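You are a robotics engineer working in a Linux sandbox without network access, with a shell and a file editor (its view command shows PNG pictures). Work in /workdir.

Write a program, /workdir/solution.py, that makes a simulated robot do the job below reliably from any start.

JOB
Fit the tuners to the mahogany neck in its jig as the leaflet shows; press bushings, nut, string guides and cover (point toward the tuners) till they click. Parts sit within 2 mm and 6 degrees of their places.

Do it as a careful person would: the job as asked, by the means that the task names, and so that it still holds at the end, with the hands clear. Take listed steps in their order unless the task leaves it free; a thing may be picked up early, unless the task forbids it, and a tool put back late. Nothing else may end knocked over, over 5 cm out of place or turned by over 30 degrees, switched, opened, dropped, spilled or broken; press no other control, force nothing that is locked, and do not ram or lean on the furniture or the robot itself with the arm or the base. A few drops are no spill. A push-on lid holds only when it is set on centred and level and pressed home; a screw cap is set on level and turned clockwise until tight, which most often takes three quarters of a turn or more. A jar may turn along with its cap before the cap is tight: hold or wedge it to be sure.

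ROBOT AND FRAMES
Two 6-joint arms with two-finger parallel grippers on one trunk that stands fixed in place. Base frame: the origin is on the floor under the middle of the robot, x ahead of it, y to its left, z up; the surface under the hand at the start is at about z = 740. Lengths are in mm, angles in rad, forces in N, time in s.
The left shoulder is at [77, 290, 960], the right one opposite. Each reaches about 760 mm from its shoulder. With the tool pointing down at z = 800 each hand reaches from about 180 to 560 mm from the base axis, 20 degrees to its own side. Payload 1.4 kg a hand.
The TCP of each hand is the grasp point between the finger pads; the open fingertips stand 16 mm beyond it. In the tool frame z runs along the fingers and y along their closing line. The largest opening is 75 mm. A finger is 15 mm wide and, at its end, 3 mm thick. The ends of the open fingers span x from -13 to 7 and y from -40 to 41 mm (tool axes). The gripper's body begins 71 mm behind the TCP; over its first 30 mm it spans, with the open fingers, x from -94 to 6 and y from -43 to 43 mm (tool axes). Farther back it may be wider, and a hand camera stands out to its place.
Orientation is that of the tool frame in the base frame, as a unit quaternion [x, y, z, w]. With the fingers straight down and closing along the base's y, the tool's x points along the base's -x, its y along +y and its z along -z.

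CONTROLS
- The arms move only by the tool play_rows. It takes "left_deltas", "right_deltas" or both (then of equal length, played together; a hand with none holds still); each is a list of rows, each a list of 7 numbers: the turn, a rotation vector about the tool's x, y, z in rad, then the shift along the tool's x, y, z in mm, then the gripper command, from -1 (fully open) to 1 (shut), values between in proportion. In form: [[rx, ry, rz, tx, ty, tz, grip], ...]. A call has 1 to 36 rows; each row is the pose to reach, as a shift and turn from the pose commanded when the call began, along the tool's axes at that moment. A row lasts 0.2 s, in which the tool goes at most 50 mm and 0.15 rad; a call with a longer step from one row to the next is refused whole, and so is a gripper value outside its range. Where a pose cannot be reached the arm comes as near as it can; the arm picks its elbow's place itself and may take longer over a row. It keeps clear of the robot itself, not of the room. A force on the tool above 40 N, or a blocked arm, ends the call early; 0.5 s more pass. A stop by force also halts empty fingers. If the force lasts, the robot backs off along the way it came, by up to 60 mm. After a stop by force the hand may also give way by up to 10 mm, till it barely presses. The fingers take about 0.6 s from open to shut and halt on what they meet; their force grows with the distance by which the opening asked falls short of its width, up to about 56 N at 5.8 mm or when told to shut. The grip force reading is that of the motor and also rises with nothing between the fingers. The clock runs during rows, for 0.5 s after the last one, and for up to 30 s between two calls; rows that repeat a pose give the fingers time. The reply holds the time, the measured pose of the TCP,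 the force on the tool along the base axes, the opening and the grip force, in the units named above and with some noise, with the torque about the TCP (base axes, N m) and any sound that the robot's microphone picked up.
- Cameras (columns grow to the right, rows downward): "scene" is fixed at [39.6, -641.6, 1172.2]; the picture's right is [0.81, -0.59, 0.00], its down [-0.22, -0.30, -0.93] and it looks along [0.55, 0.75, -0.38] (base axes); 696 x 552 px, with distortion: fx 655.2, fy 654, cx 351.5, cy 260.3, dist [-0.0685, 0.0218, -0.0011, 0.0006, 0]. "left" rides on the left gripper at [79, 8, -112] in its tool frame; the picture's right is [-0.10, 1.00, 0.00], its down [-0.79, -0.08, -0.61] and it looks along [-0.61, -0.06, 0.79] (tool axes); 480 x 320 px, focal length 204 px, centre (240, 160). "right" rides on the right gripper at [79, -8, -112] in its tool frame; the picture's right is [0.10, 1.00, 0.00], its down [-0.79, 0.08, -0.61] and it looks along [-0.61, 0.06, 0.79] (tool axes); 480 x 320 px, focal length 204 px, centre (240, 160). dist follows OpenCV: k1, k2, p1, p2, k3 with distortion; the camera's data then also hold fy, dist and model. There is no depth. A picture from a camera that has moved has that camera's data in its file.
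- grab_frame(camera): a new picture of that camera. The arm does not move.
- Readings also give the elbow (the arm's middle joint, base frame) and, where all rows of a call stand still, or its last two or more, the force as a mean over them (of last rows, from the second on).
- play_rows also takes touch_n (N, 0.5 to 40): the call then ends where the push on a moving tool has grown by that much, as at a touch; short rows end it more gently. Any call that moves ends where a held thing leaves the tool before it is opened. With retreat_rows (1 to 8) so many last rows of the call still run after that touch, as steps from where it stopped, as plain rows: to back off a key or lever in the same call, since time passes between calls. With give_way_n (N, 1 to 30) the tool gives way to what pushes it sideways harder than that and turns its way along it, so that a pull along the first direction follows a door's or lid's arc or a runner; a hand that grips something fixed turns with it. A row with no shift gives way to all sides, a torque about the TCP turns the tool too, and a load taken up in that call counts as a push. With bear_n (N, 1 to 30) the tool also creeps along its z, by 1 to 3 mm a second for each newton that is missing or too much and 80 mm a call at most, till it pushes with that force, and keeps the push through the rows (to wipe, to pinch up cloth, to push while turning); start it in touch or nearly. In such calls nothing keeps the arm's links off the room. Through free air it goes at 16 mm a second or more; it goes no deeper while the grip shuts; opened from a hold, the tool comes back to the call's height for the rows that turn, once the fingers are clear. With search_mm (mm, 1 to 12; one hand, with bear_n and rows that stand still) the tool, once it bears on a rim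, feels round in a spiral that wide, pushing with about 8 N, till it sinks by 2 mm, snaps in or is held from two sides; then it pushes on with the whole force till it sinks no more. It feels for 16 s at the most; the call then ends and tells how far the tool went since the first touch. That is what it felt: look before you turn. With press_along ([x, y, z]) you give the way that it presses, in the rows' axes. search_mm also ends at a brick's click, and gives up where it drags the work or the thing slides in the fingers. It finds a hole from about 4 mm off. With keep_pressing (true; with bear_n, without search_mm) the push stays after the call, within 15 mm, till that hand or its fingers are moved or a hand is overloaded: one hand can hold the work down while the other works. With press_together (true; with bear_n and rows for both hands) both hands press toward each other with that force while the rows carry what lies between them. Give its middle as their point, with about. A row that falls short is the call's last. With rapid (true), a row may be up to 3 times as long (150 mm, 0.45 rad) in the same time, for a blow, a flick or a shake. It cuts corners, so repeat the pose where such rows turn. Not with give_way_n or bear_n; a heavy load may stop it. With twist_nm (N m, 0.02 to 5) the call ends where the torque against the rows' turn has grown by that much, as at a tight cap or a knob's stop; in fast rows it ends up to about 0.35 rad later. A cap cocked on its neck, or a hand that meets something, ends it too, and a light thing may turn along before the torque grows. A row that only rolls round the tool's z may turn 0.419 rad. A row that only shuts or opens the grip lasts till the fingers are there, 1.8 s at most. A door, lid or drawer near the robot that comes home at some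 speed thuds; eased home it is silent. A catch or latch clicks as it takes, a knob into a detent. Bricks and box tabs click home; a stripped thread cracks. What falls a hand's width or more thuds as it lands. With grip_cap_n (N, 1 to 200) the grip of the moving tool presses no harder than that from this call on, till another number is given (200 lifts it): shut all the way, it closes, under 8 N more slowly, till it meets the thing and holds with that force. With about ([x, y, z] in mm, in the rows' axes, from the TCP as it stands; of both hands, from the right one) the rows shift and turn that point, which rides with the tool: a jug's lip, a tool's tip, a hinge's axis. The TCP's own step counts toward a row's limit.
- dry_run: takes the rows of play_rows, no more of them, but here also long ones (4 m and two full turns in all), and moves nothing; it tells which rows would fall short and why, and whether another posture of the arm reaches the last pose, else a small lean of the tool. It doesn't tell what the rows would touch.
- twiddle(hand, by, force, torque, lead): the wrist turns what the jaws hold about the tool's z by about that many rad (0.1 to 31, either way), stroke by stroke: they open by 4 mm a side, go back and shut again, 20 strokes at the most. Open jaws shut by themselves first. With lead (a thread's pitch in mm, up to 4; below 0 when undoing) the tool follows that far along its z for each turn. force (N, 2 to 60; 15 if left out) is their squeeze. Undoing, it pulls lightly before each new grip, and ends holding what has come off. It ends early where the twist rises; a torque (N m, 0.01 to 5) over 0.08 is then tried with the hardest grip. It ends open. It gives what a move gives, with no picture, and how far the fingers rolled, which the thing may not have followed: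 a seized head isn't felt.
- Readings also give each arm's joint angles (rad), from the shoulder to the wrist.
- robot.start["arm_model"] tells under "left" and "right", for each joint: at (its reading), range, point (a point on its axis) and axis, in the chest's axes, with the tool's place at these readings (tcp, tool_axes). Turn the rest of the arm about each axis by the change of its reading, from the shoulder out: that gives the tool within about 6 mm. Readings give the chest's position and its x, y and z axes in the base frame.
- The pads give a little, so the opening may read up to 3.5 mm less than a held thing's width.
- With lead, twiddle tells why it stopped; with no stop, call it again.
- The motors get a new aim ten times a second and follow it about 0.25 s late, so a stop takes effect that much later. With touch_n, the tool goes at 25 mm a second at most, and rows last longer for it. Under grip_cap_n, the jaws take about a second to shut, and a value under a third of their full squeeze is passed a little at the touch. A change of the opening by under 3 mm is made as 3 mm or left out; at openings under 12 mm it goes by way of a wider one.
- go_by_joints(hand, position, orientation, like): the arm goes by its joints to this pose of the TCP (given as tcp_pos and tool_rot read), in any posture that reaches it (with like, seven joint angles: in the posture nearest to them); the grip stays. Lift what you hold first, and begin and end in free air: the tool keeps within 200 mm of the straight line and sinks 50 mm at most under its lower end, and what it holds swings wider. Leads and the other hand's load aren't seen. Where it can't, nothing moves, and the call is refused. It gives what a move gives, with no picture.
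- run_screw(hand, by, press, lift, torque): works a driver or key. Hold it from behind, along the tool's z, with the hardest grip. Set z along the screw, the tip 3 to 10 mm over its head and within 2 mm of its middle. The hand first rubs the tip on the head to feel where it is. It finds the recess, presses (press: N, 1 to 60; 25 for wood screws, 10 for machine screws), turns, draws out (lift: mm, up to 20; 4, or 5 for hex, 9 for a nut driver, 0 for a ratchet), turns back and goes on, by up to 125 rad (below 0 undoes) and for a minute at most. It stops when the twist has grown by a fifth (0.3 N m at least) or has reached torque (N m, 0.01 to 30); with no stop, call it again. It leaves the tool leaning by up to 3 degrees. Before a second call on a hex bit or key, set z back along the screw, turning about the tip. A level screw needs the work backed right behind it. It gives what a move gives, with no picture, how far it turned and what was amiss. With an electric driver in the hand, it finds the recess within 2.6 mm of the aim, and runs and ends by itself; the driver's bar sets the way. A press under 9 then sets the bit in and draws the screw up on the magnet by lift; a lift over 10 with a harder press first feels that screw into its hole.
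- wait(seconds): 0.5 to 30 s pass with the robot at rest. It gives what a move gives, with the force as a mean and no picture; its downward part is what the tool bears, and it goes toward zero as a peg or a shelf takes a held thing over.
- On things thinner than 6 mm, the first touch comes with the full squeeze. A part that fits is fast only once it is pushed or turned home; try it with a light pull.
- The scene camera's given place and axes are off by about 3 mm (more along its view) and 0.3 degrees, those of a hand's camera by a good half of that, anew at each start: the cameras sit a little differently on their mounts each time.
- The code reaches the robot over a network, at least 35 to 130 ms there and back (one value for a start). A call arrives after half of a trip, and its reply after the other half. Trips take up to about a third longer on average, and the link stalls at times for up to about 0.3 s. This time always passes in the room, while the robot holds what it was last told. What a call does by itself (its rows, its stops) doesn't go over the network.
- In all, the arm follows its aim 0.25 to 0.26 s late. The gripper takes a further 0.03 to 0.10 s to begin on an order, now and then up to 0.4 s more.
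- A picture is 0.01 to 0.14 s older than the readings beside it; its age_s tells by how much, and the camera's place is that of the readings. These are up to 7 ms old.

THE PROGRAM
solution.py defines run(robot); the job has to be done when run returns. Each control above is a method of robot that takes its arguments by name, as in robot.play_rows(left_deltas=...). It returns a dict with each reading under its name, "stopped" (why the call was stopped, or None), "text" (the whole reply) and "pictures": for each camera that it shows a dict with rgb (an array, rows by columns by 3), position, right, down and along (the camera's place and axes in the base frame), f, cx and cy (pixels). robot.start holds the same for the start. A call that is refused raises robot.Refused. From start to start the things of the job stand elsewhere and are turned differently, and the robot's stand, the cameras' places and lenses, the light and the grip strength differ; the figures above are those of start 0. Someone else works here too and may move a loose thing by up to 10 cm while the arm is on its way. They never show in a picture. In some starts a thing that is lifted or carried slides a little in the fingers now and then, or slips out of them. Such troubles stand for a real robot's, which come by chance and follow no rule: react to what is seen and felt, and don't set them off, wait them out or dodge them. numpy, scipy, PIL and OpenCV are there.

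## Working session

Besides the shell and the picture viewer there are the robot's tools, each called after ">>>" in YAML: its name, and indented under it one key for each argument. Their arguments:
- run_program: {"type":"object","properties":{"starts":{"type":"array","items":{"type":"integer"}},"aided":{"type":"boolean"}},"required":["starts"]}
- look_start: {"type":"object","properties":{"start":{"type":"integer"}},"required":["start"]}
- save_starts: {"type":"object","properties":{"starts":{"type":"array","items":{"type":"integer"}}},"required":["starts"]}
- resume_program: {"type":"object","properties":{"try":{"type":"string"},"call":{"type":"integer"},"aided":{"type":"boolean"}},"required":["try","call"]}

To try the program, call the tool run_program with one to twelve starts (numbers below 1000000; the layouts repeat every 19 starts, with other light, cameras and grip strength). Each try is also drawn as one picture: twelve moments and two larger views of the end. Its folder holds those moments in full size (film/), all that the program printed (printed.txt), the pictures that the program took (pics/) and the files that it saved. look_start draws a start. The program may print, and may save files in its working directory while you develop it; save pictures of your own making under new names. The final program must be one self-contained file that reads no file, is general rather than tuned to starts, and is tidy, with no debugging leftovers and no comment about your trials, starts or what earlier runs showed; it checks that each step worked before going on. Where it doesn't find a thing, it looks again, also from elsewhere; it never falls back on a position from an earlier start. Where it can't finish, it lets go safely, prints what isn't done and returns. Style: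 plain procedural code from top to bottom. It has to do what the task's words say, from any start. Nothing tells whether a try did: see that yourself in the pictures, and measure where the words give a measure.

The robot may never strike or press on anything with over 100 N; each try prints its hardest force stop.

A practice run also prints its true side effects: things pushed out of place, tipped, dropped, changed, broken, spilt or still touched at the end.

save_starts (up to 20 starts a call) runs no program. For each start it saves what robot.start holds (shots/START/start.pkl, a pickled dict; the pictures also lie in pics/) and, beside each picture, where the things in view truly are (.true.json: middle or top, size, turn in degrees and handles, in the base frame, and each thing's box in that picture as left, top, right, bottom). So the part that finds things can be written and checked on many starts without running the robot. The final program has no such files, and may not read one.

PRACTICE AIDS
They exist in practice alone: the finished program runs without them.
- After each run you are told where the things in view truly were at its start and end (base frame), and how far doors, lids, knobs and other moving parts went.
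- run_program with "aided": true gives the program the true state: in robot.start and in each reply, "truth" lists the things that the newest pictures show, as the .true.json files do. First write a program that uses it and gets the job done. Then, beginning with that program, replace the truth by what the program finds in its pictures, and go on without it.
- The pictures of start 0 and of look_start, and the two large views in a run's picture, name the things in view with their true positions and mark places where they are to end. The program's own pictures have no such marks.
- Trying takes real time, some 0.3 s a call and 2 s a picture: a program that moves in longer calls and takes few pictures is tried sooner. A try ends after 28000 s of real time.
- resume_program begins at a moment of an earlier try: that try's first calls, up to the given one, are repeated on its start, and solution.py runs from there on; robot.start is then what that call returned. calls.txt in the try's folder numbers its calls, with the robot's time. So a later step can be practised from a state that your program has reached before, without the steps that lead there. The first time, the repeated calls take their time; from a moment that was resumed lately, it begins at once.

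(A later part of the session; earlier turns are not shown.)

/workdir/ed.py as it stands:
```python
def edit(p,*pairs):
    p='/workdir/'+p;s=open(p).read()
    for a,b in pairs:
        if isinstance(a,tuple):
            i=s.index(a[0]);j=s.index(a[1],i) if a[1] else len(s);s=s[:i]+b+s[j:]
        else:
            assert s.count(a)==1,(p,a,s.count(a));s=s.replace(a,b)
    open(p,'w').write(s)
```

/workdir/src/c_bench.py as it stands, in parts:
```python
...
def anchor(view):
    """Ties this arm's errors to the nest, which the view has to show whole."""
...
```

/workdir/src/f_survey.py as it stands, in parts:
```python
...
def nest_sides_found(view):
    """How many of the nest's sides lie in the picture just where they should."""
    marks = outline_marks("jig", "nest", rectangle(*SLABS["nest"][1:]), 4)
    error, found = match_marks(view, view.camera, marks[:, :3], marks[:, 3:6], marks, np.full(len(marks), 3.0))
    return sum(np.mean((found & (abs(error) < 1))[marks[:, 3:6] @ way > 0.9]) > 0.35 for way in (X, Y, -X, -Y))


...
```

```bash
cd /workdir && cat src/f_survey.py; cat src/z_run.py
```

```text
# ---------------------------------------------------------------- getting to know the bench

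def view_of(hand, target, distance, **options):
    tool, cost = viewpoint(hand, np.array(target, float), distance, **options)
    if np.isinf(cost):
        raise Setback(f"the {hand} camera can't get there")
    travel(hand, tool, np.inf)
    return look(hand)


def nest_sides_found(view):
    """How many of the nest's sides lie in the picture just where they should."""
    marks = outline_marks("jig", "nest", rectangle(*SLABS["nest"][1:]), 4)
    error, found = match_marks(view, view.camera, marks[:, :3], marks[:, 3:6], marks, np.full(len(marks), 3.0))
    return sum(np.mean((found & (abs(error) < 1))[marks[:, 3:6] @ way > 0.9]) > 0.35 for way in (X, Y, -X, -Y))


def find_nest(hand, first):
    """Looks for the nest, centres the camera on it and ties the arm to the bench."""
    for guess in ((0, 0), (0, 0), (-100, -100), (-100, 100), (100, 100), (100, -100)):
        target = np.r_[guess, 762.0]
        for _ in range(4):
            travel(hand, viewpoint(hand, target, 290, steepness=15 * DEG)[0], np.inf)
            view = snap(hand)
            middle = nest_in(view)
            if middle is None or length(middle[:2] - target[:2]) < 35:
                break
            target[:2] = middle[:2]
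        if middle is None:
            continue
        if first:
            S.origin = S.origin + middle
            view.camera = shifted(view.camera, -middle)
        saved = S.state.copy(), S.spread.copy(), dict(S.body)
        if nest_sides_found(anchor(view)) == 4:
            return view
        S.state, S.spread, S.body = saved
    raise Setback("the nest wasn't found")


def measure_fingers(hand):
    """Sees the fingers against the bench at three openings."""
    shots = []
    for width in (75, 45, 20):
        set_fingers(hand, width)
        shots.append((snap(hand), S.arm[hand].width))
    fit_fingers(hand, shots)


SURVEY = {"right": [(0, -110), (-130, -150), (-130, -270), (0, -260), (130, -270), (130, -140), (120, 20), (-130, -30)],
          "left": [(130, 130), (130, 300), (110, 460), (0, 480), (-130, 450), (-130, 330), (-130, 210), (-130, 90)]}
BENCH_AREAS = (((TABLE_FRONT, 80), (-90, 540)), ((TABLE_FRONT, 210), (-350, -90)))


def neck_pattern():
    """Points on and round the neck, and how each counts for mahogany, for rosewood and for a bright spot."""
    rows = [(x, y, HEAD_TOP, 0, 0, -3) for x, y in POSTS]
    rows += [(0, y, FINGERBOARD_TOP, 0, 0, 3) for y in (187.5, 245.3, 297, 343, 452.5, 481.3, 506.5)]
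    for side in (1, -1):
        for gap, sign in ((-12, 0.5), (-4, 1), (4, -0.7), (12, -0.4)):
            rows += [(side * (x + gap), y, HEAD_TOP, sign, 0, 0) for x, y in HEAD_SIDE[1:]]
            rows += [(side * 12, -68 - gap, HEAD_TOP, sign, 0, 0)]
            rows += [(side * (neck_half_width(y) + gap), y, FINGERBOARD_TOP, 0, sign, 0) for y in np.linspace(115, 535, 12)]
            rows += [(side * 12, y, FINGERBOARD_TOP, 0, sign, 0) for y in (NUT_EDGE - gap, NECK_END + gap)]
    return np.array(rows)


def neck_signs(view):
    """Where a picture shows mahogany, rosewood and bright spots, with a blank margin round it."""
    tone = cv2.GaussianBlur(view.tone, (0, 0), 1.2)
    woods = [np.exp(-np.sum(((tone - mean) / [0.08, 0.06, 0.8]) ** 2, -1) / 2) - 0.25 for mean in ((0.65, 0, -0.2), (0.34, 0.12, -0.45))]
    spots = np.clip(3 * (tone[..., 2] - cv2.GaussianBlur(tone[..., 2], (0, 0), 6)), -1, 1)
    return np.pad(np.dstack([*woods, spots]) * (view.mask == 0)[..., None], ((20, 20), (20, 20), (0, 0))).astype(np.float32)


def find_neck(views, centre, shifts, turns):
    """Finds the neck, whose middle is within so much of a centre: many guesses are improved, and ever fewer kept."""
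    pattern, signs, chance = neck_pattern(), [neck_signs(view) for view in views], np.random.default_rng(S.setbacks)
    limits = np.r_[turns, shifts]
    guesses = (np.c_[chance.triangular(-1, 0, 1, (16000, 3)), chance.uniform(-1, 1, (16000, 3))] * limits)[:, None]
    for blur, kept in zip((9, 8, 7, 6, 5, 4, 4, 3, 3, 2, 2, 2, 1.5, 1.5, 1, 1), np.geomspace(300, 2, 16).astype(int)):
        frames = pose(turn(guesses.reshape(-1, 6)[:, :3]), centre + guesses.reshape(-1, 6)[:, 3:]) @ pose(position=-NECK_BALANCE * Y)
        places, score = apply(frames, pattern[:, :3]).astype(np.float32), 0
        for view, sign in zip(views, signs):
            pixels, depth = project(view.camera, places)
            score = score + np.einsum("nij,ij,ni->n", sample(cv2.GaussianBlur(sign, (0, 0), blur), pixels + 20), pattern[:, 3:], depth > 20)
        scores = score.reshape(len(guesses), -1)
        best = guesses[np.arange(len(guesses)), scores.argmax(1)][np.argsort(-scores.max(1))[:kept]]
        steps = chance.normal(size=(kept, 4000 // kept, 6)) * blur * [0.002, 0.03, 0.003, 0.7, 2, 1]
        steps *= chance.uniform(0, 1, steps.shape) ** 2 * (np.arange(4000 // kept) > 0)[:, None]
        guesses = np.clip(best[:, None] + 2 * steps, -limits, limits)
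    expect_body("neck", frames[score.argmax()], np.minimum([0.005, 0.03, 0.006, 1.5, 1.5, 1.5], limits), NECK_BALANCE * Y)


def survey():
    """Ties both arms to the bench, and finds the neck and the loose parts."""
    S.parts, S.cradle, S.neck_known, views = [], None, False, []
    forget()
    expect_bench()
    for hand in ("right", "left"):
        views.append(find_nest(hand, hand == "right"))
        measure_fingers(hand)
        views += [view_of(hand, (x, y, 750), 210) for x, y in SURVEY[hand]]
    centre_origin()
    views = [view for view in views if view.matches > 40]
    find_neck(views, (135, 250, 764), (60, 60, 1), (0.002, 0.005, 0.1))
    S.cradle, S.neck_known, S.marks = S.body["neck"], True, np.vstack([bench_marks(), neck_marks()])
    map_ground()
    for area in BENCH_AREAS:
        S.parts += find_parts(views, area, S.parts)
    note("survey", views=views, found=S.parts)


def overview(targets, distance, widest=9.0):
    """Pictures of these places on the bench, each by the hand that gets there most easily."""
    costs = [{hand: viewpoint(hand, np.r_[target, 750.0], distance)[1] + 0.004 * length(target + S.origin[:2] - [200, 300 * SIDE[hand]])
              for hand in HANDS} for target in targets]
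    views = []
    for hand in sorted(HANDS, key=lambda each: each != S.active):
        for target, cost in zip(targets, costs):
            tool = viewpoint(hand, np.r_[target, 750.0], distance)[0]
            if hand == min(cost, key=cost.get) and cost[hand] < np.inf and can_reach(hand, [tool]):
                travel(hand, tool, np.inf)
                views.append(look(hand, widest))
    return views


def recount(views, area):
    """Strikes off the loose parts that have left an area, and adds those that are new in it."""
    map_ground()
    for part in [part for part in S.parts if not part.fitted and not part.lodged]:
        showing = views_on(views, middle_of(part))
        if showing and lies_within(part, area):
            seen = refit(part.kind, showing, part.frame, np.diag([0.01, 0.01, 0.02, 1, 1, 0.1]))
            if seen.colour < 0.1:
                S.parts.remove(part)
    found = find_parts(views, area, [part for part in S.parts if not is_doubtful(part)])
    S.parts = [part for part in S.parts if not (is_doubtful(part) and any(overlap(each, part) for each in found))] + found
    note("recount", views=views, found=found)


def search_round(spot):
    """Looks round the place where a part went missing."""
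    x, y = np.clip(spot[:2], [-90, -280], [110, 480])
    corners = [(x + i * 55, y + j * 55) for i, j in ((-1, -1), (1, -1), (1, 1), (-1, 1))]
    recount(overview(np.array(corners), 210), ((max(x - 140, TABLE_FRONT), min(x + 140, 215)), (max(y - 140, -400), min(y + 140, 620))))


def search_bench():
    """Lists the loose parts anew, from other places each time."""
    S.searches += 1
    targets = np.array(SURVEY["right"] + SURVEY["left"] + [(0, 0), (0, 160), (0, 320)]) + 45 * np.sin(S.searches * np.array([2.1, 1.3]))
    views = overview(targets, 190)
    S.parts = [part for part in S.parts if part.fitted or part.lodged]
    recount(views, ((TABLE_FRONT, 215), (-400, 620)))


# ---------------------------------------------------------------- the job

def free_hands():
    """Leaves both hands open and up, setting down what they still hold."""
    for hand, arm in S.arm.items():
        if arm.held and arm.held.kind == "neck":
            put_neck_down()
        elif arm.held:
            rise(hand)
            set_aside(hand)
        if arm.load:
            bear(hand, 0.0)
        if arm.grip > 0.6:
            set_fingers(hand, 22)
        rise(hand)


def see_jig():
    """Finds the jig again, which may have been dragged a little; what stands in it has gone along."""
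    before = S.body["jig"]
    for _ in range(3):
        known = S.body["jig"]
        disturb("jig", [0, 0, 0.02, 6, 6, 0], 240 * Y, ["neck"] if neck_is_on_posts() else [])
        overview(apply(known, np.outer([-50, 30, 490], Y))[:, :2], 250, 30.0)
        note("jig", moved=twist_between(known, S.body["jig"]))
        if length(twist_between(known, S.body["jig"])[3:]) < 3:
            break
    for part in S.parts:
        if part.fitted or part.lodged:
            part.frame = S.body["jig"] @ inverse(before) @ part.frame


def accomplish(task, step, *details):
    """Takes a step of the job, and takes it afresh after each setback."""
    outer = S.setbacks
    for S.setbacks in range(14):
        try:
            free_hands()
            if S.setbacks and S.neck_known:
                see_jig()
            if S.missed_at is not None:
                spot, S.missed_at = S.missed_at, None
                search_round(spot)
            step(*details)
            S.setbacks = outer
            for arm in S.arm.values():
                arm.refused = []
            return
        except (Setback, S.robot.Refused) as trouble:
            print(f"{task}: {trouble}")
            note("setback", trouble=str(trouble))
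    raise Defeat


def check_neck():
    """Sets the neck straight again if the pressing has shifted it."""
    see_neck()
    note("final", off=list(neck_offsets(neck_goal())))
    if not neck_is_down(1.8):
        mount_neck()


def withdraw():
    """Takes the hands away from the work; what can't be set down in good order is lowered until it touches."""
    for hand, arm in S.arm.items():
        try:
            free_hands()
        except (Setback, S.robot.Refused):
            pass
        try:
            if arm.held:
                arm.held, arm.load = None, 0.0
                glide(hand, shifted(tool_pose(hand), (TABLE + 10 - tool_pose(hand)[2, 3]) * Z), 5, touch_n=6)
                set_fingers(hand, arm.width + 12)
            park(hand)
        except (Setback, S.robot.Refused) as trouble:
            print(f"The {hand} hand stays where it is: {trouble}")


# The steps in the leaflet's order: name, function, and the function's arguments.
STEPS = [("finding the things", survey), ("the tuners", seat_tuners), ("the neck", mount_neck),
         *((f"bushing {k + 1}", fit_part, "bushing", (x, y, 8.1)) for k, (x, y) in enumerate(POSTS)),
         ("the nut", fit_part, "nut", (0, 103.55, 20.3)), ("the cover", fit_part, "cover", (0, 74, 7.9)),
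         *((f"string guide {k + 1}", fit_part, "guide", (x, y, 7.6)) for k, (x, y) in enumerate(GUIDE_HOLES)),
         ("the last check of the neck", check_neck)]


def run(robot):
    begin(robot)
    work()


def work():
    try:
        for step in STEPS[S.done:]:
            accomplish(*step)
            S.done += 1
            checkpoint(step[0])
        print("All parts are fitted.")
    except Defeat:
        print("Not done:", ", ".join(step[0] for step in STEPS[S.done:]))
    withdraw()
```

```bash
cd /workdir && cp -r src src_bak_060 && python - <<'E'
from ed import edit
edit('src/f_survey.py',("(found & (abs(error) < 1))","(found & (abs(error) < 2))"))
edit('src/f_survey.py',("        if nest_sides_found(anchor(view)) == 4:","        if nest_sides_found(anchor(view)) == 4 and view.matches > 100:"))
E
cat src/c_bench.py | sed -n 1,203p | grep -n "def anchor" ; grep -n "def anchor" -A32 src/*.py | cut -d- -f3- | head -60; ls runs/060_start2/ck_*; cat sb.sh; cat t10.py
```

```text
173:def anchor(view):
src/c_bench.py:173:def anchor(view):
    """Ties this arm's errors to the nest, which the view has to show whole."""
    arm, middle = S.arm[view.hand], nest_in(view)
    if middle is None:
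        raise Setback("the nest isn't in view")
    modes = np.zeros((6, STATE_SIZE))
    modes[:, ARM_STATE[view.hand]] = error_modes(view.hand, arm.reading, arm.angles, arm.slack)
    lever = middle + 762 * Z - (view.camera @ inverse(arm.mount))[:3, 3]
    sight = middle + 762 * Z - view.camera[:3, 3]
    slopes = (np.eye(3) - np.outer(sight / sight[2], Z))[:2] @ np.c_[np.cross(np.eye(3), lever).T, np.eye(3)] @ modes
    gain = S.spread @ slopes.T @ inverse(slopes @ S.spread @ slopes.T + 9 * np.eye(2))
    S.state -= gain @ middle[:2]
    S.spread -= gain @ slopes @ S.spread
    return locate(view, 9.0)


def centre_origin():
    """Moves the bench's place in the base frame by what the errors of both arms' feet have in common."""
    common = S.state[FEET].mean(0)
    S.origin, S.state[FEET] = S.origin - np.r_[common, 0], S.state[FEET] - common


def expect_bench():
    """What is known of the bench before the first look: its layout, but not quite its place."""
    S.marks = bench_marks()
    expect_body("strip", pose(position=(-129.5, 187.5, 0)), [1e-5, 1e-5, 0.02, 7, 7, 0.01])
    expect_body("board", pose(position=(0, -187, 0)), [1e-5, 1e-5, 0.05, 8, 8, 0.01])
    expect_body("neck", pose(position=(132, 0, 0)), [1e-5] * 6)
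    expect_body("jig", np.eye(4), [1e-5] * 6)
    for both in FEET.T:
        S.spread[np.ix_(both, both)] += 20.0**2
runs/060_start2/ck_1030.pkl
runs/060_start2/ck_1150.pkl
runs/060_start2/ck_132.pkl
runs/060_start2/ck_1701.pkl
runs/060_start2/ck_187.pkl
runs/060_start2/ck_240.pkl
runs/060_start2/ck_290.pkl
runs/060_start2/ck_333.pkl
runs/060_start2/ck_377.pkl
runs/060_start2/ck_387.pkl
runs/060_start2/ck_486.pkl
runs/060_start2/ck_572.pkl
runs/060_start2/ck_792.pkl
runs/060_start2/ck_86.pkl
runs/060_start2/ck_889.pkl
runs/060_start2/ck_961.pkl
#!/bin/bash
# sb.sh RUN lo hi : condensed log
awk -v a=$2 -v b=$3 '$1>=a && $1<=b' runs/$1/log.txt | grep -v ' nudge \| settle \| press force\| carried \| jig moved\| seated ' | sed -e 's/np.float64//g; s/  */ /g; s/\[ /[/g; s/ \]/]/g; s/views\?=//; s/part=//; s/change=/ch=/; s/ slid=False.*//; s/move=hand=//; s/trouble=//' | cut -c1-${4:-150}
# t10.py RUN name lo hi : moves of things, by the truth
import sys;from lib import *
run=sys.argv[1];name=sys.argv[2];lo=int(sys.argv[3]) if len(sys.argv)>3 else 0;hi=int(sys.argv[4]) if len(sys.argv)>4 else 1e9
seen=set()
for e in entries(run,lambda e:lo<=e['call']<=hi):
    r=[(*map(int,t['centre']),int(t.get('yaw') or 0) if len(sys.argv)>5 else '',t.get('tilt')) for t in e.get('truth') or [] if name in t['name']]
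    new=[x for x in r if x not in seen];seen|=set(r)
    if new: print(e['call'],e['what'],*['(%s)'%' '.join(str(a) for a in x if a!='') for x in new],end='; ')
print()
```

```bash
cd /workdir && cat src/k_fit.py src/i_job.py
```

```text
# ---------------------------------------------------------------- the push fits

def note_neck_in_place():
    """Drops the landmarks that the neck now hides, and takes the tuners to stand in its holes."""
    S.marks = S.marks[(S.marks[:, 16] != list(BODY_STATE).index("jig")) | (S.marks[:, 2] <= 760)]
    for part in S.parts:
        if part.fitted:
            x, y = min(POSTS, key=lambda post: length(part.frame[:2, 3] - on_neck(*post, 0)[:2, 3]))
            part.frame[:2, 3] = on_neck(x, y, 0)[:2, 3]
    S.clicks = 0


def on_neck(x, y, z):
    return S.body["neck"] @ pose(position=(x, y, z))


# For each push fit: how far above home the part first meets its place, how far above home it is let go
# (0 if it is pressed home while held), the height of the face to press on, and the fingers' opening for that.
FITS = {"bushing": Record(rim=18.2, release=4.5, face=9.0, opening=9.0),
        "nut": Record(rim=5.7, release=1.2, face=9.5, opening=0.0),
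        "cover": Record(rim=6.1, release=2.2, face=8.9, opening=0.0),
        "guide": Record(rim=6.4, release=0.0, face=15.7, opening=0.0)}
RIDGE = 2.9  # so far above home the nut stands on the ridge before its slot
FORCES = (14, 20, 25, 29, 33)


def press_home(part):
    """Presses on a part that stands in its place, with the hand turned otherwise than in earlier attempts."""
    fit, local = FITS[part.kind], inverse(S.body["neck"]) @ part.frame
    map_obstacles(part)
    tools, tips = pressing_poses((part.frame @ [0, 0, fit.face, 1])[:3])
    costs = {hand: pose_cost(hand, tools, fit.opening, 0) - 0.5 * (hand == S.active) for hand in HANDS}
    for hand, tool in part.failed:
        costs[hand] += 1.5 * np.exp(-(length(tools[:, :3, 0] - tool[:3, 0]) / 0.6) ** 2)
    hand = min(HANDS, key=lambda each: costs[each].min())
    tool, edge = tools[costs[hand].argmin()], tips[costs[hand].argmin()]
    part.failed.append((hand, tool))
    note("pressplan", hand=hand, cost=costs[hand].min(), yaw=costs[hand].argmin() // 8 * 10, pitch=costs[hand].argmin() % 8 * 5 + 5)
    S.arm[hand].grip = 1 - 25 / 37.5
    travel(hand, shifted(tool, 24 * Z))
    set_fingers(hand, fit.opening)
    settle(hand, shifted(tool, 12 * Z), 1.5, 2, 3, edge, pace=5)
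    look(hand)
    tool = shifted(tool, (S.body["neck"] @ local - part.frame)[:3, 3])
    for _ in range(3):
        settle(hand, shifted(tool, 3.5 * Z), 0.7, 1.5, 4, edge)
        settle(hand, tool, 0, 0, 1, edge)
        if length(miss_of(hand, tool, edge)[:2]) < 1.1:
            break
    note("touch", part=part, miss=miss_of(hand, tool, edge))
    press(hand, edge, FORCES)
    glide(hand, shifted(tool, 22 * Z), 6)
    set_fingers(hand, 25)
    jolt()


def jolt():
    """Allows that a press has shifted the neck and the jig a little."""
    for name in ("neck", "jig"):
        disturb(name, [0, 0, 0.001, 0.4, 0.4, 0], 240 * Y)


def slide_into_slot(hand, goal):
    """Lands the held nut on the ridge and slides it against the end of the fingerboard, where it drops into its slot."""
    along = S.body["neck"][:3, 1]
    for tap in range(12):
        aim = twisted(goal, np.r_[0, 0, 0.5 * DEG * np.sqrt(tap) * np.sin(2.4 * tap), 0, 0, 0])
        if tap and tap % 4 == 0:
            bring(hand, shifted(goal, (RIDGE + 9) * Z - 2.3 * along), 2, 2, 2)
            see_held(hand)
        bring(hand, shifted(aim, (RIDGE + 2) * Z - 2.3 * along), 0.8, 1.0, 4)
        landed = bear_down(hand, shifted(aim, -2.3 * along), RIDGE - 3.5)[2]
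        for push, drop in ((1, 1), (1.5, 3), (0.3, 3)):
            off = bear_down(hand, shifted(aim, push * along), landed - drop)
            note("slide", landed=landed, off=off + push * along, swing=twist_between(goal, tool_pose(hand) @ S.arm[hand].held.frame)[:3] / DEG)
        if off[2] < min(landed - 1.2, RIDGE - 0.3) or off[2] < RIDGE - 2.2 or S.clicks > 0:
            return
    raise Setback("the nut won't go into its slot")


def insert(kind, place):
    """Brings a loose part to its place on the neck and lets it go there, pressed home if the grip allows."""
    fit = FITS[kind]
    hand = fetch(kind, shifted(on_neck(*place), fit.release * Z))
    goal = hold_over(hand, equal_goals(kind, shifted(on_neck(*place), fit.release * Z)), fit.rim - fit.release + 7)
    goal = pose(goal[:3, :3], on_neck(*place)[:3, 3])
    if kind == "nut":
        slide_into_slot(hand, goal)
        bring(hand, shifted(goal, fit.release * Z), 1.2, 1.2, 4)
    else:
        lower_into(hand, goal, fit.rim, fit.release)
    if not fit.release and S.clicks < 1:
        note("inhand", part=Record(kind=kind, frame=tool_pose(hand) @ S.arm[hand].held.frame))
        press(hand, (S.arm[hand].held.frame @ [0, 0, fit.face / 2, 1])[:3], FORCES)
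    jolt()
    return let_go(hand)


def fit_part(kind, place):
    """Puts a part in its place on the neck and presses it until it clicks.

    A part that has clicked is fast in the neck and is not touched again.
    """
    if S.clicks < 1:
        part = found_in_place(kind, on_neck(*place), 3.5) or insert(kind, place)
    for attempt in range(6):
        if S.clicks < 1 and attempt % 2 == 0:
            confirm(part, on_neck(*place), 3.0, 2.2, -1.5, 4.5, 13 * DEG)
        if S.clicks < 1:
            part.fitted = False
            press_home(part)
    if S.clicks < 1:
        part.lodged, part.failed = True, []
        raise Setback(f"the {kind} doesn't click")
    part = enter(kind, on_neck(*place))
    part.fitted = True
    drop_covered_marks(part)
    S.clicks = 0


def drop_covered_marks(part):
    """Drops the neck's landmarks under a fitted part."""
    hull = apply(inverse(S.body["neck"]) @ part.frame, S.shapes[part.kind].hull)[:, :2]
    covered = np.all((S.marks[:, :2] > hull.min(0) - 1.5) & (S.marks[:, :2] < hull.max(0) + 1.5), 1)
    S.marks = S.marks[~(covered & (S.marks[:, 16] == list(BODY_STATE).index("neck")))]


# ---------------------------------------------------------------- the tuners

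POCKET_FLOOR, POCKET_DEPTH, POST_OFFSET = 759.7, 5.3, 1.8
TUNER_LIMITS = (2.4, -2.0, 2.0, 4.5 * DEG)


def tuner_place(x, y):
    return "far tuner" if x > 0 else "near tuner", S.body["jig"] @ pose(turn(Z * np.pi * (x < 0)), (x, y + POST_OFFSET, POCKET_FLOOR))


def part_at(kind, goal):
    """The part of this kind that is fitted at a goal, or None."""
    return next((part for part in S.parts if part.fitted and part.kind == kind and length(part.frame[:3, 3] - goal[:3, 3]) < 12), None)


def seat_tuner(x, y):
    part = found_in_place(*tuner_place(x, y), POCKET_DEPTH)
    if part is None:
        hand = fetch(*tuner_place(x, y))
        hold_over(hand, tuner_place(x, y)[1][None], POCKET_DEPTH + 7)
        goal = tuner_place(x, y)[1]
        lower_into(hand, goal, POCKET_DEPTH, 0)
        bring(hand, goal, 1.5, 0.7, 1)
        part = let_go(hand)
        disturb("jig", [0, 0, 0.0005, 0.2, 0.2, 0], 240 * Y)
    confirm(part, tuner_place(x, y)[1], POCKET_DEPTH, *TUNER_LIMITS)


def seat_tuners():
    """Fills the nest, the far row first, and then looks whether all six tuners are still in place."""
    for x, y in sorted(POSTS, key=lambda post: -post[0]):
        if not part_at(*tuner_place(x, y)):
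            accomplish("a tuner", seat_tuner, x, y)
            checkpoint("a tuner")
    map_obstacles()
    views = close_views(S.body["jig"][:3, 3] + 775 * Z, 50, 3)
    for x, y in POSTS:
        part = part_at(*tuner_place(x, y))
        seen = refit(part.kind, views, part.frame, np.diag([0.02, 0.02, 0.05, 1, 1, 0.5]), star([0, 0, 0, 1.5, 1.5, 0]))
        note("seated", part=seen, off=twist_between(tuner_place(x, y)[1], seen.frame))
        part.fitted = is_there(seen) and sits_well(seen.frame, tuner_place(x, y)[1], False, *TUNER_LIMITS)
        part.frame, part.lodged = seen.frame, is_there(seen) and not part.fitted
    if not all(part_at(*tuner_place(x, y)) for x, y in POSTS):
        raise Setback("a tuner has left its place")
```

```bash
cd /workdir && ./sb.sh 060_start2 1150 1500 170 | head -70; python t10.py 060_start2 nut 1150 1701 y
```

```text
1150 checkpoint name=bushing 6
1158 >> dry_run left hand would fall short: row 1, 2, 3, 4, 5, 6, 7 (row 1: the arm would meet the robot's body; short by 26.0 mm and 0.401 rad; another posture of the ar
1163 inspect m66/19,m100/38 <nut [-127.5 406.9 753.1] t93 c1.02 e0.66> found=<nut [-127.2 407.5 752.] t90 c1.06 e0.62>
1163 slots lead=-0.37
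1167 plan right width=43.00 direct=False cost=11.22
1173 before m66/0 <nut [-128.5 417.6 752.1] t90 c0.73 e0.63> ch=[0.2 0.3 -0.5 0.5 0.7 0.]
1177 shut miss=[0.4 0.4 -0.1 0.4 0.1 -0.4] width=41.90
1185 held m120/0 <nut [2.8 -156. 765.8] t5 c0.98 e0.81> ch=[13.8 -0. 0.3 0. 2. 4.3] slid=True other=((0.46), (0.81))
1185 setback the nut has slid in the fingers
1192 held m93/0 <nut [4.8 -159.2 762.] t16 c0.98 e0.75> ch=[0. 0. 0.1 -0. 0.1 0.3]
1196 aside off=[1. 0. -0. 2.6 -0.4 3.3] <nut [2. -157.4 749.7] t16 c0.00 e0.00>
1219 measure m198/54,m58/32 <nut [-0.2 105.2 791.9] t12 c-0.90 e0.36> off=[-11.6 0.6 0.4 -1.6 -0.5 1.]
1230 inspect m241/5,m69/1 <nut [4.5 -157.8 753.] t15 c0.00 e1.00> found=<nut [4. -158.6 751.8] t90 c0.96 e0.60>
1230 slots lead=0.30
1232 plan right width=43.00 direct=False cost=14.19
1237 before m81/3 <nut [3.9 -158.6 751.8] t90 c0.59 e0.75> ch=[-0.4 0.1 -0. -0.2 -0. 0.]
1243 shut miss=[-0.3 0.1 0.3 -0.3 -0.6 -0.1] width=41.90
1250 held m32/0 <nut [58.5 -300.4 752.3] t81 c0.92 e0.64> ch=[-0.1 -0.2 0. -0.1 0. 0.1]
1253 aside off=[0.2 -0.2 0. -0.5 0.3 0.6] <nut [58.9 -300. 742.2] t81 c0.00 e0.00>
1265 inspect m150/6,m33/0 <nut [58.4 -299.7 742.8] t81 c0.00 e1.00> found=<nut [48.8 -300. 742.3] t90 c1.05 e0.60>
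1265 slots lead=-0.42
1267 plan right width=43.00 direct=False cost=13.46
1272 before m22/0 <nut [60.5 -299.7 742.4] t90 c1.08 e0.50> ch=[0.3 -0.5 -0.5 2.2 0.4 0.1]
1282 shut miss=[-0.2 -0.8 0.1 0.5 1.4 0.1] width=41.90
1289 held m115/0 <nut [1.7 -155.3 764.6] t1 c1.02 e0.78> ch=[7.3 0. -0.1 -0. 1.3 3.4] slid=True other=((0.51), (0.78))
1289 setback the nut has slid in the fingers
1295 held m30/0 <nut [57.9 -300.8 753.6] t71 c1.23 e0.34> ch=[-0.3 1. 0.1 0.1 0. -0.1]
1298 aside off=[0.4 -0.1 -0. -0.8 -0.7 -0.5] <nut [58.8 -300. 742.1] t72 c0.00 e0.00>
1321 measure m190/50,m66/41 <nut [1.8 105. 790.3] t13 c-0.93 e0.41> off=[-12.5 -1.6 -0.5 0.4 -1. -0.6]
1333 inspect m140/0,m30/0 <nut [57.9 -300.7 741.6] t72 c0.00 e1.00> found=<nut [49.9 -299.6 742.6] t90 c1.00 e0.52>
1333 slots lead=-0.31
1335 plan right width=43.00 direct=False cost=11.52
1340 before m24/0 <nut [59.7 -299.3 742.6] t90 c1.09 e0.57> ch=[0.1 -0.3 -0.1 0.2 0.4 0.]
1345 shut miss=[0.3 -0.2 0.3 0.4 -0.4 -0.1] width=41.90
1353 held m45/0 <nut [9.8 -298.4 756.8] t6 c1.01 e0.83> ch=[6.8 -12. -0. 1.5 0.9 4.3] slid=True other=((0.46), (0.83))
1353 setback the nut has slid in the fingers
1359 held m26/0 <nut [14.7 -301.2 755.1] t73 c1.04 e0.74> ch=[0. -0.5 -0. 0. -0. -0.1]
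1361 aside off=[0. -0.2 -0.2 -0.3 1.3 -0.5] <nut [14.8 -300. 742.1] t72 c0.00 e0.00>
1384 measure m189/51,m60/34 <nut [0.2 104.9 792.4] t14 c-0.92 e0.44> off=[-13.8 -0.7 0.2 -1.2 -1.1 1.5]
1395 inspect m162/0,m41/0 <nut [14.4 -298.7 741.6] t72 c0.00 e1.00> found=<nut [10.4 -298.8 742.6] t90 c1.04 e0.68>
1395 slots lead=-0.37
1397 plan right width=43.00 direct=False cost=11.48
1402 before m31/0 <nut [20.1 -298.7 742.7] t90 c1.07 e0.54> ch=[0. -0.3 -0.2 0.2 0.2 0.]
1409 shut miss=[-0.1 0.1 0. 0.5 0.4 -0.1] width=41.90
1416 held m120/0 <nut [0.8 -154.8 766.1] t6 c0.98 e0.83> ch=[14.2 -0.1 -0.3 -0. 1.9 4.5] slid=True other=((0.43), (0.83))
1416 setback the nut has slid in the fingers
1422 held m23/0 <nut [58. -299.4 752.7] t72 c1.05 e0.63> ch=[0. 0.1 -0. -0.2 -0. -0.2]
1425 aside off=[-0.4 -0.1 -0.2 0.4 0.2 -0.3] <nut [58.8 -300. 742.1] t72 c0.00 e0.00>
1448 measure m183/48,m57/33 <nut [0.2 105.2 791.5] t13 c-0.92 e0.39> off=[-12.9 0.9 -0.1 -1.2 -0.8 0.6]
1460 inspect m142/4,m30/0 <nut [59.1 -299.8 741.8] t72 c0.00 e1.00> found=<nut [54.4 -300. 742.8] t90 c1.01 e0.56>
1460 slots lead=-0.27
1462 plan right width=43.00 direct=False cost=11.30
1467 before m23/0 <nut [63.7 -299.8 742.8] t90 c1.08 e0.51> ch=[0.2 -0.2 -0.5 -0.2 0.1 0.]
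1471 shut miss=[0.2 -0.1 -0.1 0.5 -0.5 -0.5] width=41.90
1479 held m121/0 <nut [2.2 -153.3 764.3] t6 c0.98 e0.83> ch=[14.2 -0.1 0.2 -0. 2.4 4.5] slid=True other=((0.45), (0.83))
1479 setback the nut has slid in the fingers
1485 held m25/0 <nut [57.6 -300.3 753.1] t72 c1.05 e0.69> ch=[-0.1 -0.3 0. -0. -0. -0.1]
1487 aside off=[0.3 -0.3 -0.1 -0.7 0.2 -0.8] <nut [58.8 -300. 742.1] t72 c0.00 e0.00>
1150 checkpoint (214 244 751 99 90); 1177 shut (215 245 751 -92 90); 1185 held (345 -325 766 -90 8); 1192 held (347 -328 762 -90 30); 1196 aside (346 -326 754 -90 28); 1209 jig (346 -322 751 -90 90); 1243 shut (345 -322 752 5 90); 1250 held (396 -468 752 1 81); 1253 aside (395 -467 743 0 81); 1265 inspect (395 -467 742 0 90); 1282 shut (395 -466 743 123 90); 1289 held (344 -324 768 -90 8); 1295 held (396 -468 755 0 79); 1298 aside (396 -467 743 -4 80); 1311 jig (396 -467 742 0 90); 1345 shut (397 -467 743 166 90); 1353 held (351 -466 756 -150 8); 1359 held (357 -469 756 1 86); 1361 aside (357 -466 743 1 85); 1374 jig (357 -466 742 0 90); 1409 shut (357 -466 743 -93 90); 1416 held (343 -324 766 -91 8); 1422 held (400 -467 754 5 86); 1425 aside (401 -467 743 8 86); 1438 jig (401 -467 742 0 90); 1471 shut (401 -468 742 -157 90); 1479 held (344 -322 764 -90 8); 1485 held (400 -468 754 5 86); 1487 aside (400 -467 743 -3 86); 1500 jig (400 -468 742 0 90); 1535 shut (401 -468 743 140 90); 1543 held (346 -325 762 -90 8); 1549 held (343 -326 761 -90 30); 1552 aside (343 -326 754 -90 29); 1565 jig (343 -321 751 -90 90); 1601 shut (342 -321 752 60 90); 1608 held (295 -323 764 -60 15); 1612 aside (296 -323 756 -60 15); 1624 inspect (297 -324 754 -60 0); 1662 shut (297 -325 754 -60 7); 1669 held (344 -63 807 -90 2); 1675 slide (342 -65 798 -90 1); 1676 slide (344 -63 798 -90 1); 1677 slide (343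 -63 796 -90 1); 1689 measure (343 -63 796 -90 0); 1701 checkpoint (343 -63 795 -90 0); 
```

```bash
cd /workdir && sed -n 1,140p src/d_parts.py
```

```text
# ---------------------------------------------------------------- the parts' shapes

IVORY, BRASS, DARK, STEEL, MIRROR, SHADED = range(6)
CRADLE = ((0, 230, 15, 302, -16, "jig"), (0, -20, 37, 14, 0, "any"), (0, 517, 37, 14, 0, "any"))
PEGS = [(0, y, 3.0, 753.0) for y in np.linspace(-238, 4, 6)] + [(0, y, 4.5, 756.0) for y in (56, 104)]


def sphere_directions(count):
    height = 1 - (2 * np.arange(count) + 1) / count
    angle = np.arange(count) * np.pi * (3 - 5**0.5)
    return np.c_[np.sqrt(1 - height**2) * np.cos(angle), np.sqrt(1 - height**2) * np.sin(angle), height]


SIGHTS = sphere_directions(300)


def solid(material, outline, levels, frame=np.eye(4)):
    """A convex solid: the outline, scaled and raised as each (scale, height) of the levels says."""
    rings = np.array([apply(frame, np.c_[np.array(outline) * scale, np.full(len(outline), height)]) for scale, height in levels])
    following = np.roll(rings, -1, 1)
    faces = list(np.stack([rings[:-1], following[:-1], following[1:], rings[1:]], 2).reshape(-1, 4, 3))
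    faces += [rings[0, ::-1], rings[-1]]
    normals = np.array([unit(np.cross(face, np.roll(face, -1, 0)).sum(0)) for face in faces])
    offsets = np.array([face[0] @ normal for face, normal in zip(faces, normals)])
    return Record(material=material, faces=faces, normals=normals, offsets=offsets, corners=rings.reshape(-1, 3))


def turned_solid(material, levels, frame=np.eye(4)):
    return solid(material, circle(0, 0, 0.987, 0, 16)[:, :2], levels, frame)


def rounded(wide, long, radius):
    angles = np.repeat(np.arange(4), 3) * 90 * DEG + np.tile([0, 45, 90], 4) * DEG
    signs = np.repeat([[1, 1], [-1, 1], [-1, -1], [1, -1]], 3, 0)
    return signs * [wide - radius, long - radius] + radius * np.c_[np.cos(angles), np.sin(angles)]


def block(material, x, y, wide, long, bottom, top):
    return solid(material, np.array(rectangle(x, y, wide, long, 0))[:, :2], [(1, bottom), (1, top)])


def hidden(solids, points, sights):
    """For each line of sight and each point, whether one of the solids is in the way."""
    result = np.zeros((len(sights), len(points)), bool)
    for body in solids:
        slope = (sights @ body.normals.T + 1e-7).astype(np.float32)[:, None]
        crossing = (body.offsets - 0.03 - points @ body.normals.T).astype(np.float32) / slope
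        result |= np.where(slope < 0, crossing, 0).max(-1) < np.where(slope > 0, crossing, np.inf).min(-1)
    return result


def shape(solids, anchors, spacing, **facts):
    """Samples of a part's surface and edges, and the directions from which each can be seen.

    The anchors tell where in the part each telling material shows most, the clearest first.
    Among the facts, spins counts the turns about z that look alike (0 for a round part), and rests lists
    the attitudes to set it down in: the direction that then points up, and how many degrees it may be off.
    The lever tells how much a turn about z matters when the part is fitted.
    """
    skin, edges = [], []
    for body in solids:
        triangles = np.array([(face[0], face[k], face[k + 1], normal) for face, normal in zip(body.faces, body.normals)
                              for k in range(1, len(face) - 1)])
        first, second = triangles[:, 1] - triangles[:, 0], triangles[:, 2] - triangles[:, 0]
        areas = np.cumsum(length(np.cross(first, second)) / 2)
        count = np.arange(int(areas[-1] / spacing**2) + 1) + 0.5
        which = np.searchsorted(areas, count * areas[-1] / len(count))
        shares = np.outer(count, [0.7549, 0.5698]) % 1
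        shares = np.where(shares.sum(1, keepdims=True) > 1, 1 - shares, shares)
        points = triangles[which, 0] + shares[:, :1] * first[which] + shares[:, 1:] * second[which]
        skin.append(np.c_[points, triangles[which, 3], np.full(len(count), body.material)])
        sides = {}
        for face, normal in zip(body.faces, body.normals):
            for start, end in zip(face, np.roll(face, -1, 0)):
                sides.setdefault(tuple(sorted((tuple(start), tuple(end)))), []).append(normal)
        for (start, end), normals in sides.items():
            step = np.subtract(end, start)
            count = max(round(length(step) / (1.5 * spacing)), 1)
            if length(step) > 0.3:
                edges += [np.r_[start + step * (k + 0.5) / count, unit(step), normals[0], normals[1], length(step) / count]
                          for k in range(count)]
    skin, edges = np.vstack(skin), np.array(edges)
    skin_seen = ~hidden(solids, skin[:, :3] + 0.05 * skin[:, 3:6], SIGHTS)
    edge_seen = ~hidden(solids, edges[:, :3] + 0.05 * (edges[:, 6:9] + edges[:, 9:12]), SIGHTS)
    outer, outer_edges = skin_seen.any(0), edge_seen.any(0)
    corners = np.vstack([body.corners for body in solids])
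    hull = np.vstack([corners[np.unique((corners @ SIGHTS.T).argmax(0))], skin[outer, :3][::outer.sum() // 70 + 1]])
    colour = next(iter(anchors))
    return Record(solids=solids, anchors=anchors, colour=colour, patch=spacing**2, skin=skin[outer], edges=edges[outer_edges],
                  skin_seen=skin_seen[:, outer], edge_seen=edge_seen[:, outer_edges], hull=hull,
                  radius=length(corners - anchors[colour]).max(), **facts)


def with_up(up):
    """The shortest turn that makes this direction of a part point up."""
    axis = np.cross(unit(up), Z)
    return turn((unit(axis) if length(axis) > 1e-6 else X) * np.arccos(np.clip(unit(up)[2], -1, 1)))


def attitudes(resting, leaning, yaws):
    """Orientations in which a part may lie, and for each whether it would rest so on level ground."""
    ups = np.array([with_up(np.array(up, float)) for up in [*resting, *leaning]])
    spins = turn(np.outer(np.radians(yaws), Z))
    return Record(rotations=(spins[None] @ ups[:, None]).reshape(-1, 3, 3), resting=unit(np.array(resting, float)),
                  level=np.repeat(np.arange(len(ups)) < len(resting), len(spins)))


def tipped(degrees, toward=(0,)):
    return [(np.sin(a) * np.cos(b), np.sin(a) * np.sin(b), np.cos(a)) for a in np.radians(degrees) for b in np.radians(toward)]


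def tuner_shape(side):
    """Origin under the post, x toward the button; the shaft and most of the housing lie to this side."""
    offset = 7.6 * side
    solids = [solid(STEEL, rounded(9.85, 11.7, 3.7), [(1, 0), (1, 10.15)], pose(position=1.8 * side * Y)),
              turned_solid(STEEL, [(4.0, 10.15), (4.0, 15)]), turned_solid(STEEL, [(2.85, 15), (2.85, 36.9)]),
              turned_solid(STEEL, [(1.35, 9.85), (1.35, 26.5)], pose(turn(Y * np.pi / 2), (0, offset, 6.1))),
              solid(IVORY, rounded(6.85, 8.9, 4.7), [(1, 4.45), (1, 7.75)], pose(position=(33.1, offset, 0)))]
    fallen = [X, Y, -Y, (0.97, 0, -0.25), (0, 0.97, -0.25), (0.05, -0.93, -0.36), (-0.3, 0.9, -0.31), (-0.62, 0, -0.79)]
    leaning = tipped((18, 36), range(0, 360, 45)) + tipped((56, 80, 118), range(0, 360, 60))
    return shape(solids, {IVORY: (33.1, offset, 6), STEEL: (0, 1.8 * side, 8)}, 2.0, weight=(2, 1.5 * side, 8), spins=1, lever=20, needed=3, scatter=6,
                 rests=[(Z, 28), (side * Y, 12)], attitudes=attitudes([Z, *np.multiply(fallen, [1, side, 1])], leaning, range(0, 360, 8)))


def part_shapes():
    bushing = [turned_solid(BRASS, [(4.55, 0), (4.55, 5.9)]), turned_solid(BRASS, [(7.04, 5.9), (7.04, 7.8), (6.5, 9)]),
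               turned_solid(DARK, [(3.1, -0.08), (3.1, 9.08)])]
    guide = [turned_solid(STEEL, [(1.2, 0), (1.8, 0.8), (1.8, 6.3)]), turned_solid(STEEL, [(3.45, 6.3), (3.45, 12.6)]),
             turned_solid(STEEL, [(5.4, 12.6), (5.4, 15.7)])]
    nut = [block(IVORY, 0, 0, 21.5, 2.25, 0, 9.5)]
    cover = [block(DARK, 0, 0, 3.5, 10.7, 0, 6.15),
             solid(IVORY, [(0, -19.1), (7, -11.7), (10.5, 17.15), (-10.5, 17.15), (-7, -11.7)], [(1, 6.15), (1, 8.9)])]
    rolled_nut = [(x, *np.array(up)[[0, 2]]) for x in (-0.25, 0, 0.25) for up in tipped(range(-60, 91, 30))]
    return {
        "far tuner": tuner_shape(-1), "near tuner": tuner_shape(1),
        "bushing": shape(bushing, {BRASS: (0, 0, 6)}, 1.2, weight=(0, 0, 6), spins=0, lever=0, needed=6, scatter=4,
                         rests=[(Z, 20), (*tipped((63,)), 36), (-Z, 20)],
                         attitudes=attitudes(tipped((0, 63, 180)), tipped((15, 30, 45, 80, 95, 115, 135, 158)), range(0, 360, 15))),
```

```bash
cd /workdir && cat show.py; ./sb.sh 060_start2 1500 1701 170 | grep -v "tap\|measure" | head -40; SZ=450 PAD=14 python show.py 060_start2 held 1180 1420
```

```text
from lib import *
import os
sel=sys.argv[2].split(',');lo,hi=(int(a) for a in sys.argv[3:5]) if len(sys.argv)>4 else (0,1e9);ims=[]
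full=os.environ.get('FULL');sz=int(os.environ.get('SZ',220))
for e in entries(sys.argv[1],lambda e:(e['what'] in sel or str(e['call']) in sel or sel==['all']) and lo<=e['call']<=hi):
    for v in e.get('views',[e['view']] if 'view' in e else []):
        P=e.get('found') or ([e['part']] if e.get('part') is not None else [])
        if full or not P: im=bgr(v.rgb,.8)
        else: im=overlay(v,[] if os.environ.get('RAW') else P,mid(P[0]),S.shapes[P[0].kind].radius*(.75 if 'tuner' in P[0].kind else 1)+int(os.environ.get('PAD',8)),sz)
        ims.append(text(im,'%d %s'%(e['call'],e['what'])))
mont(ims,3 if max(i.shape[1] for i in ims)>400 else min(len(ims),1400//sz),'v/a.png')
1522 inspect m143/1,m30/0 <nut [58. -299.8 741.3] t72 c0.00 e1.00> found=<nut [53.7 -300.2 742.6] t90 c1.02 e0.57>
1522 slots lead=-0.27
1524 plan right width=43.00 direct=False cost=11.42
1529 before m23/0 <nut [63.3 -300.4 742.6] t90 c1.08 e0.50> ch=[0.1 -0.3 -0.3 0.1 -0.2 0.]
1535 shut miss=[0.3 -0.5 0. -0.1 0.1 -0.3] width=41.90
1543 held m113/0 <nut [3.5 -156.1 762.6] t5 c0.99 e0.82> ch=[13.3 -0. 0.4 -0. 1.8 4.1] slid=True other=((0.46), (0.82))
1543 setback the nut has slid in the fingers
1549 held m99/0 <nut [0.9 -157.4 761.3] t16 c0.96 e0.78> ch=[0.2 -0. -0. 0. 0.1 0.3]
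1552 aside off=[0.1 0.2 -0.1 -0.6 0.3 4.3] <nut [2. -157.4 749.7] t16 c0.00 e0.00>
1587 inspect m227/4,m65/0 <nut [1.4 -157.1 754.] t16 c0.00 e1.00> found=<nut [1.3 -158.3 751.9] t90 c0.94 e0.63>
1587 slots lead=0.34
1589 plan right width=43.00 direct=False cost=14.04
1594 before m81/2 <nut [0.9 -158.1 752.] t90 c0.58 e0.72> ch=[-0.4 0.1 0.1 -0.4 0.1 0.]
1601 shut miss=[-0.4 -0.1 0.2 0. -0. -0.3] width=41.90
1608 held m127/12 <nut [-46.8 -156.1 761.4] t16 c1.17 e0.70> ch=[-0.1 -0. -0. 0. -0. 0.3]
1612 aside off=[0.4 0.7 -0.2 -0.4 0.3 2.5] <nut [-45.3 -157.2 749.6] t16 c0.00 e0.00>
1624 inspect m207/14,m63/0 <nut [-45.7 -156.9 752.1] t15 c0.00 e1.00> found=<nut [-46.9 -157.9 749.5] t3 c0.55 e0.45>
1624 slots lead=-0.03
1651 slots lead=0.03
1653 plan right width=4.50 direct=True cost=1.39
1658 before m184/25 <nut [-45.4 -156.8 749.5] t3 c0.82 e0.62> ch=[-0. -0. 0.2 1.5 1.1 0.]
1662 shut miss=[-0.4 -0.3 0.2 1.8 0.4 0.6] width=3.90
1669 held m201/123 <nut [2.5 105.7 803.2] t0 c-0.52 e0.57> ch=[-0.1 0. -0.3 0.4 0.3 0.4]
1675 slide landed=2.76 off=[-1. -2.1 2.8] swing=[0.6 -0.4 -0.]
1676 slide landed=2.76 off=[0.3 -0.2 2.9] swing=[0.6 -0.6 -0.1]
1677 slide landed=2.76 off=[-0.2 -0. 0.8] swing=[0.5 -0.5 0.]
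1689 pressplan hand=right cost=-0.50 yaw=90 pitch=5
1696 touch <nut [1.7 105.2 792.6] t1 c0.00 e1.00> miss=[0.7 0.5 -0.5]
1698 >> play_rows heard: snap
1701 checkpoint name=the nut
```

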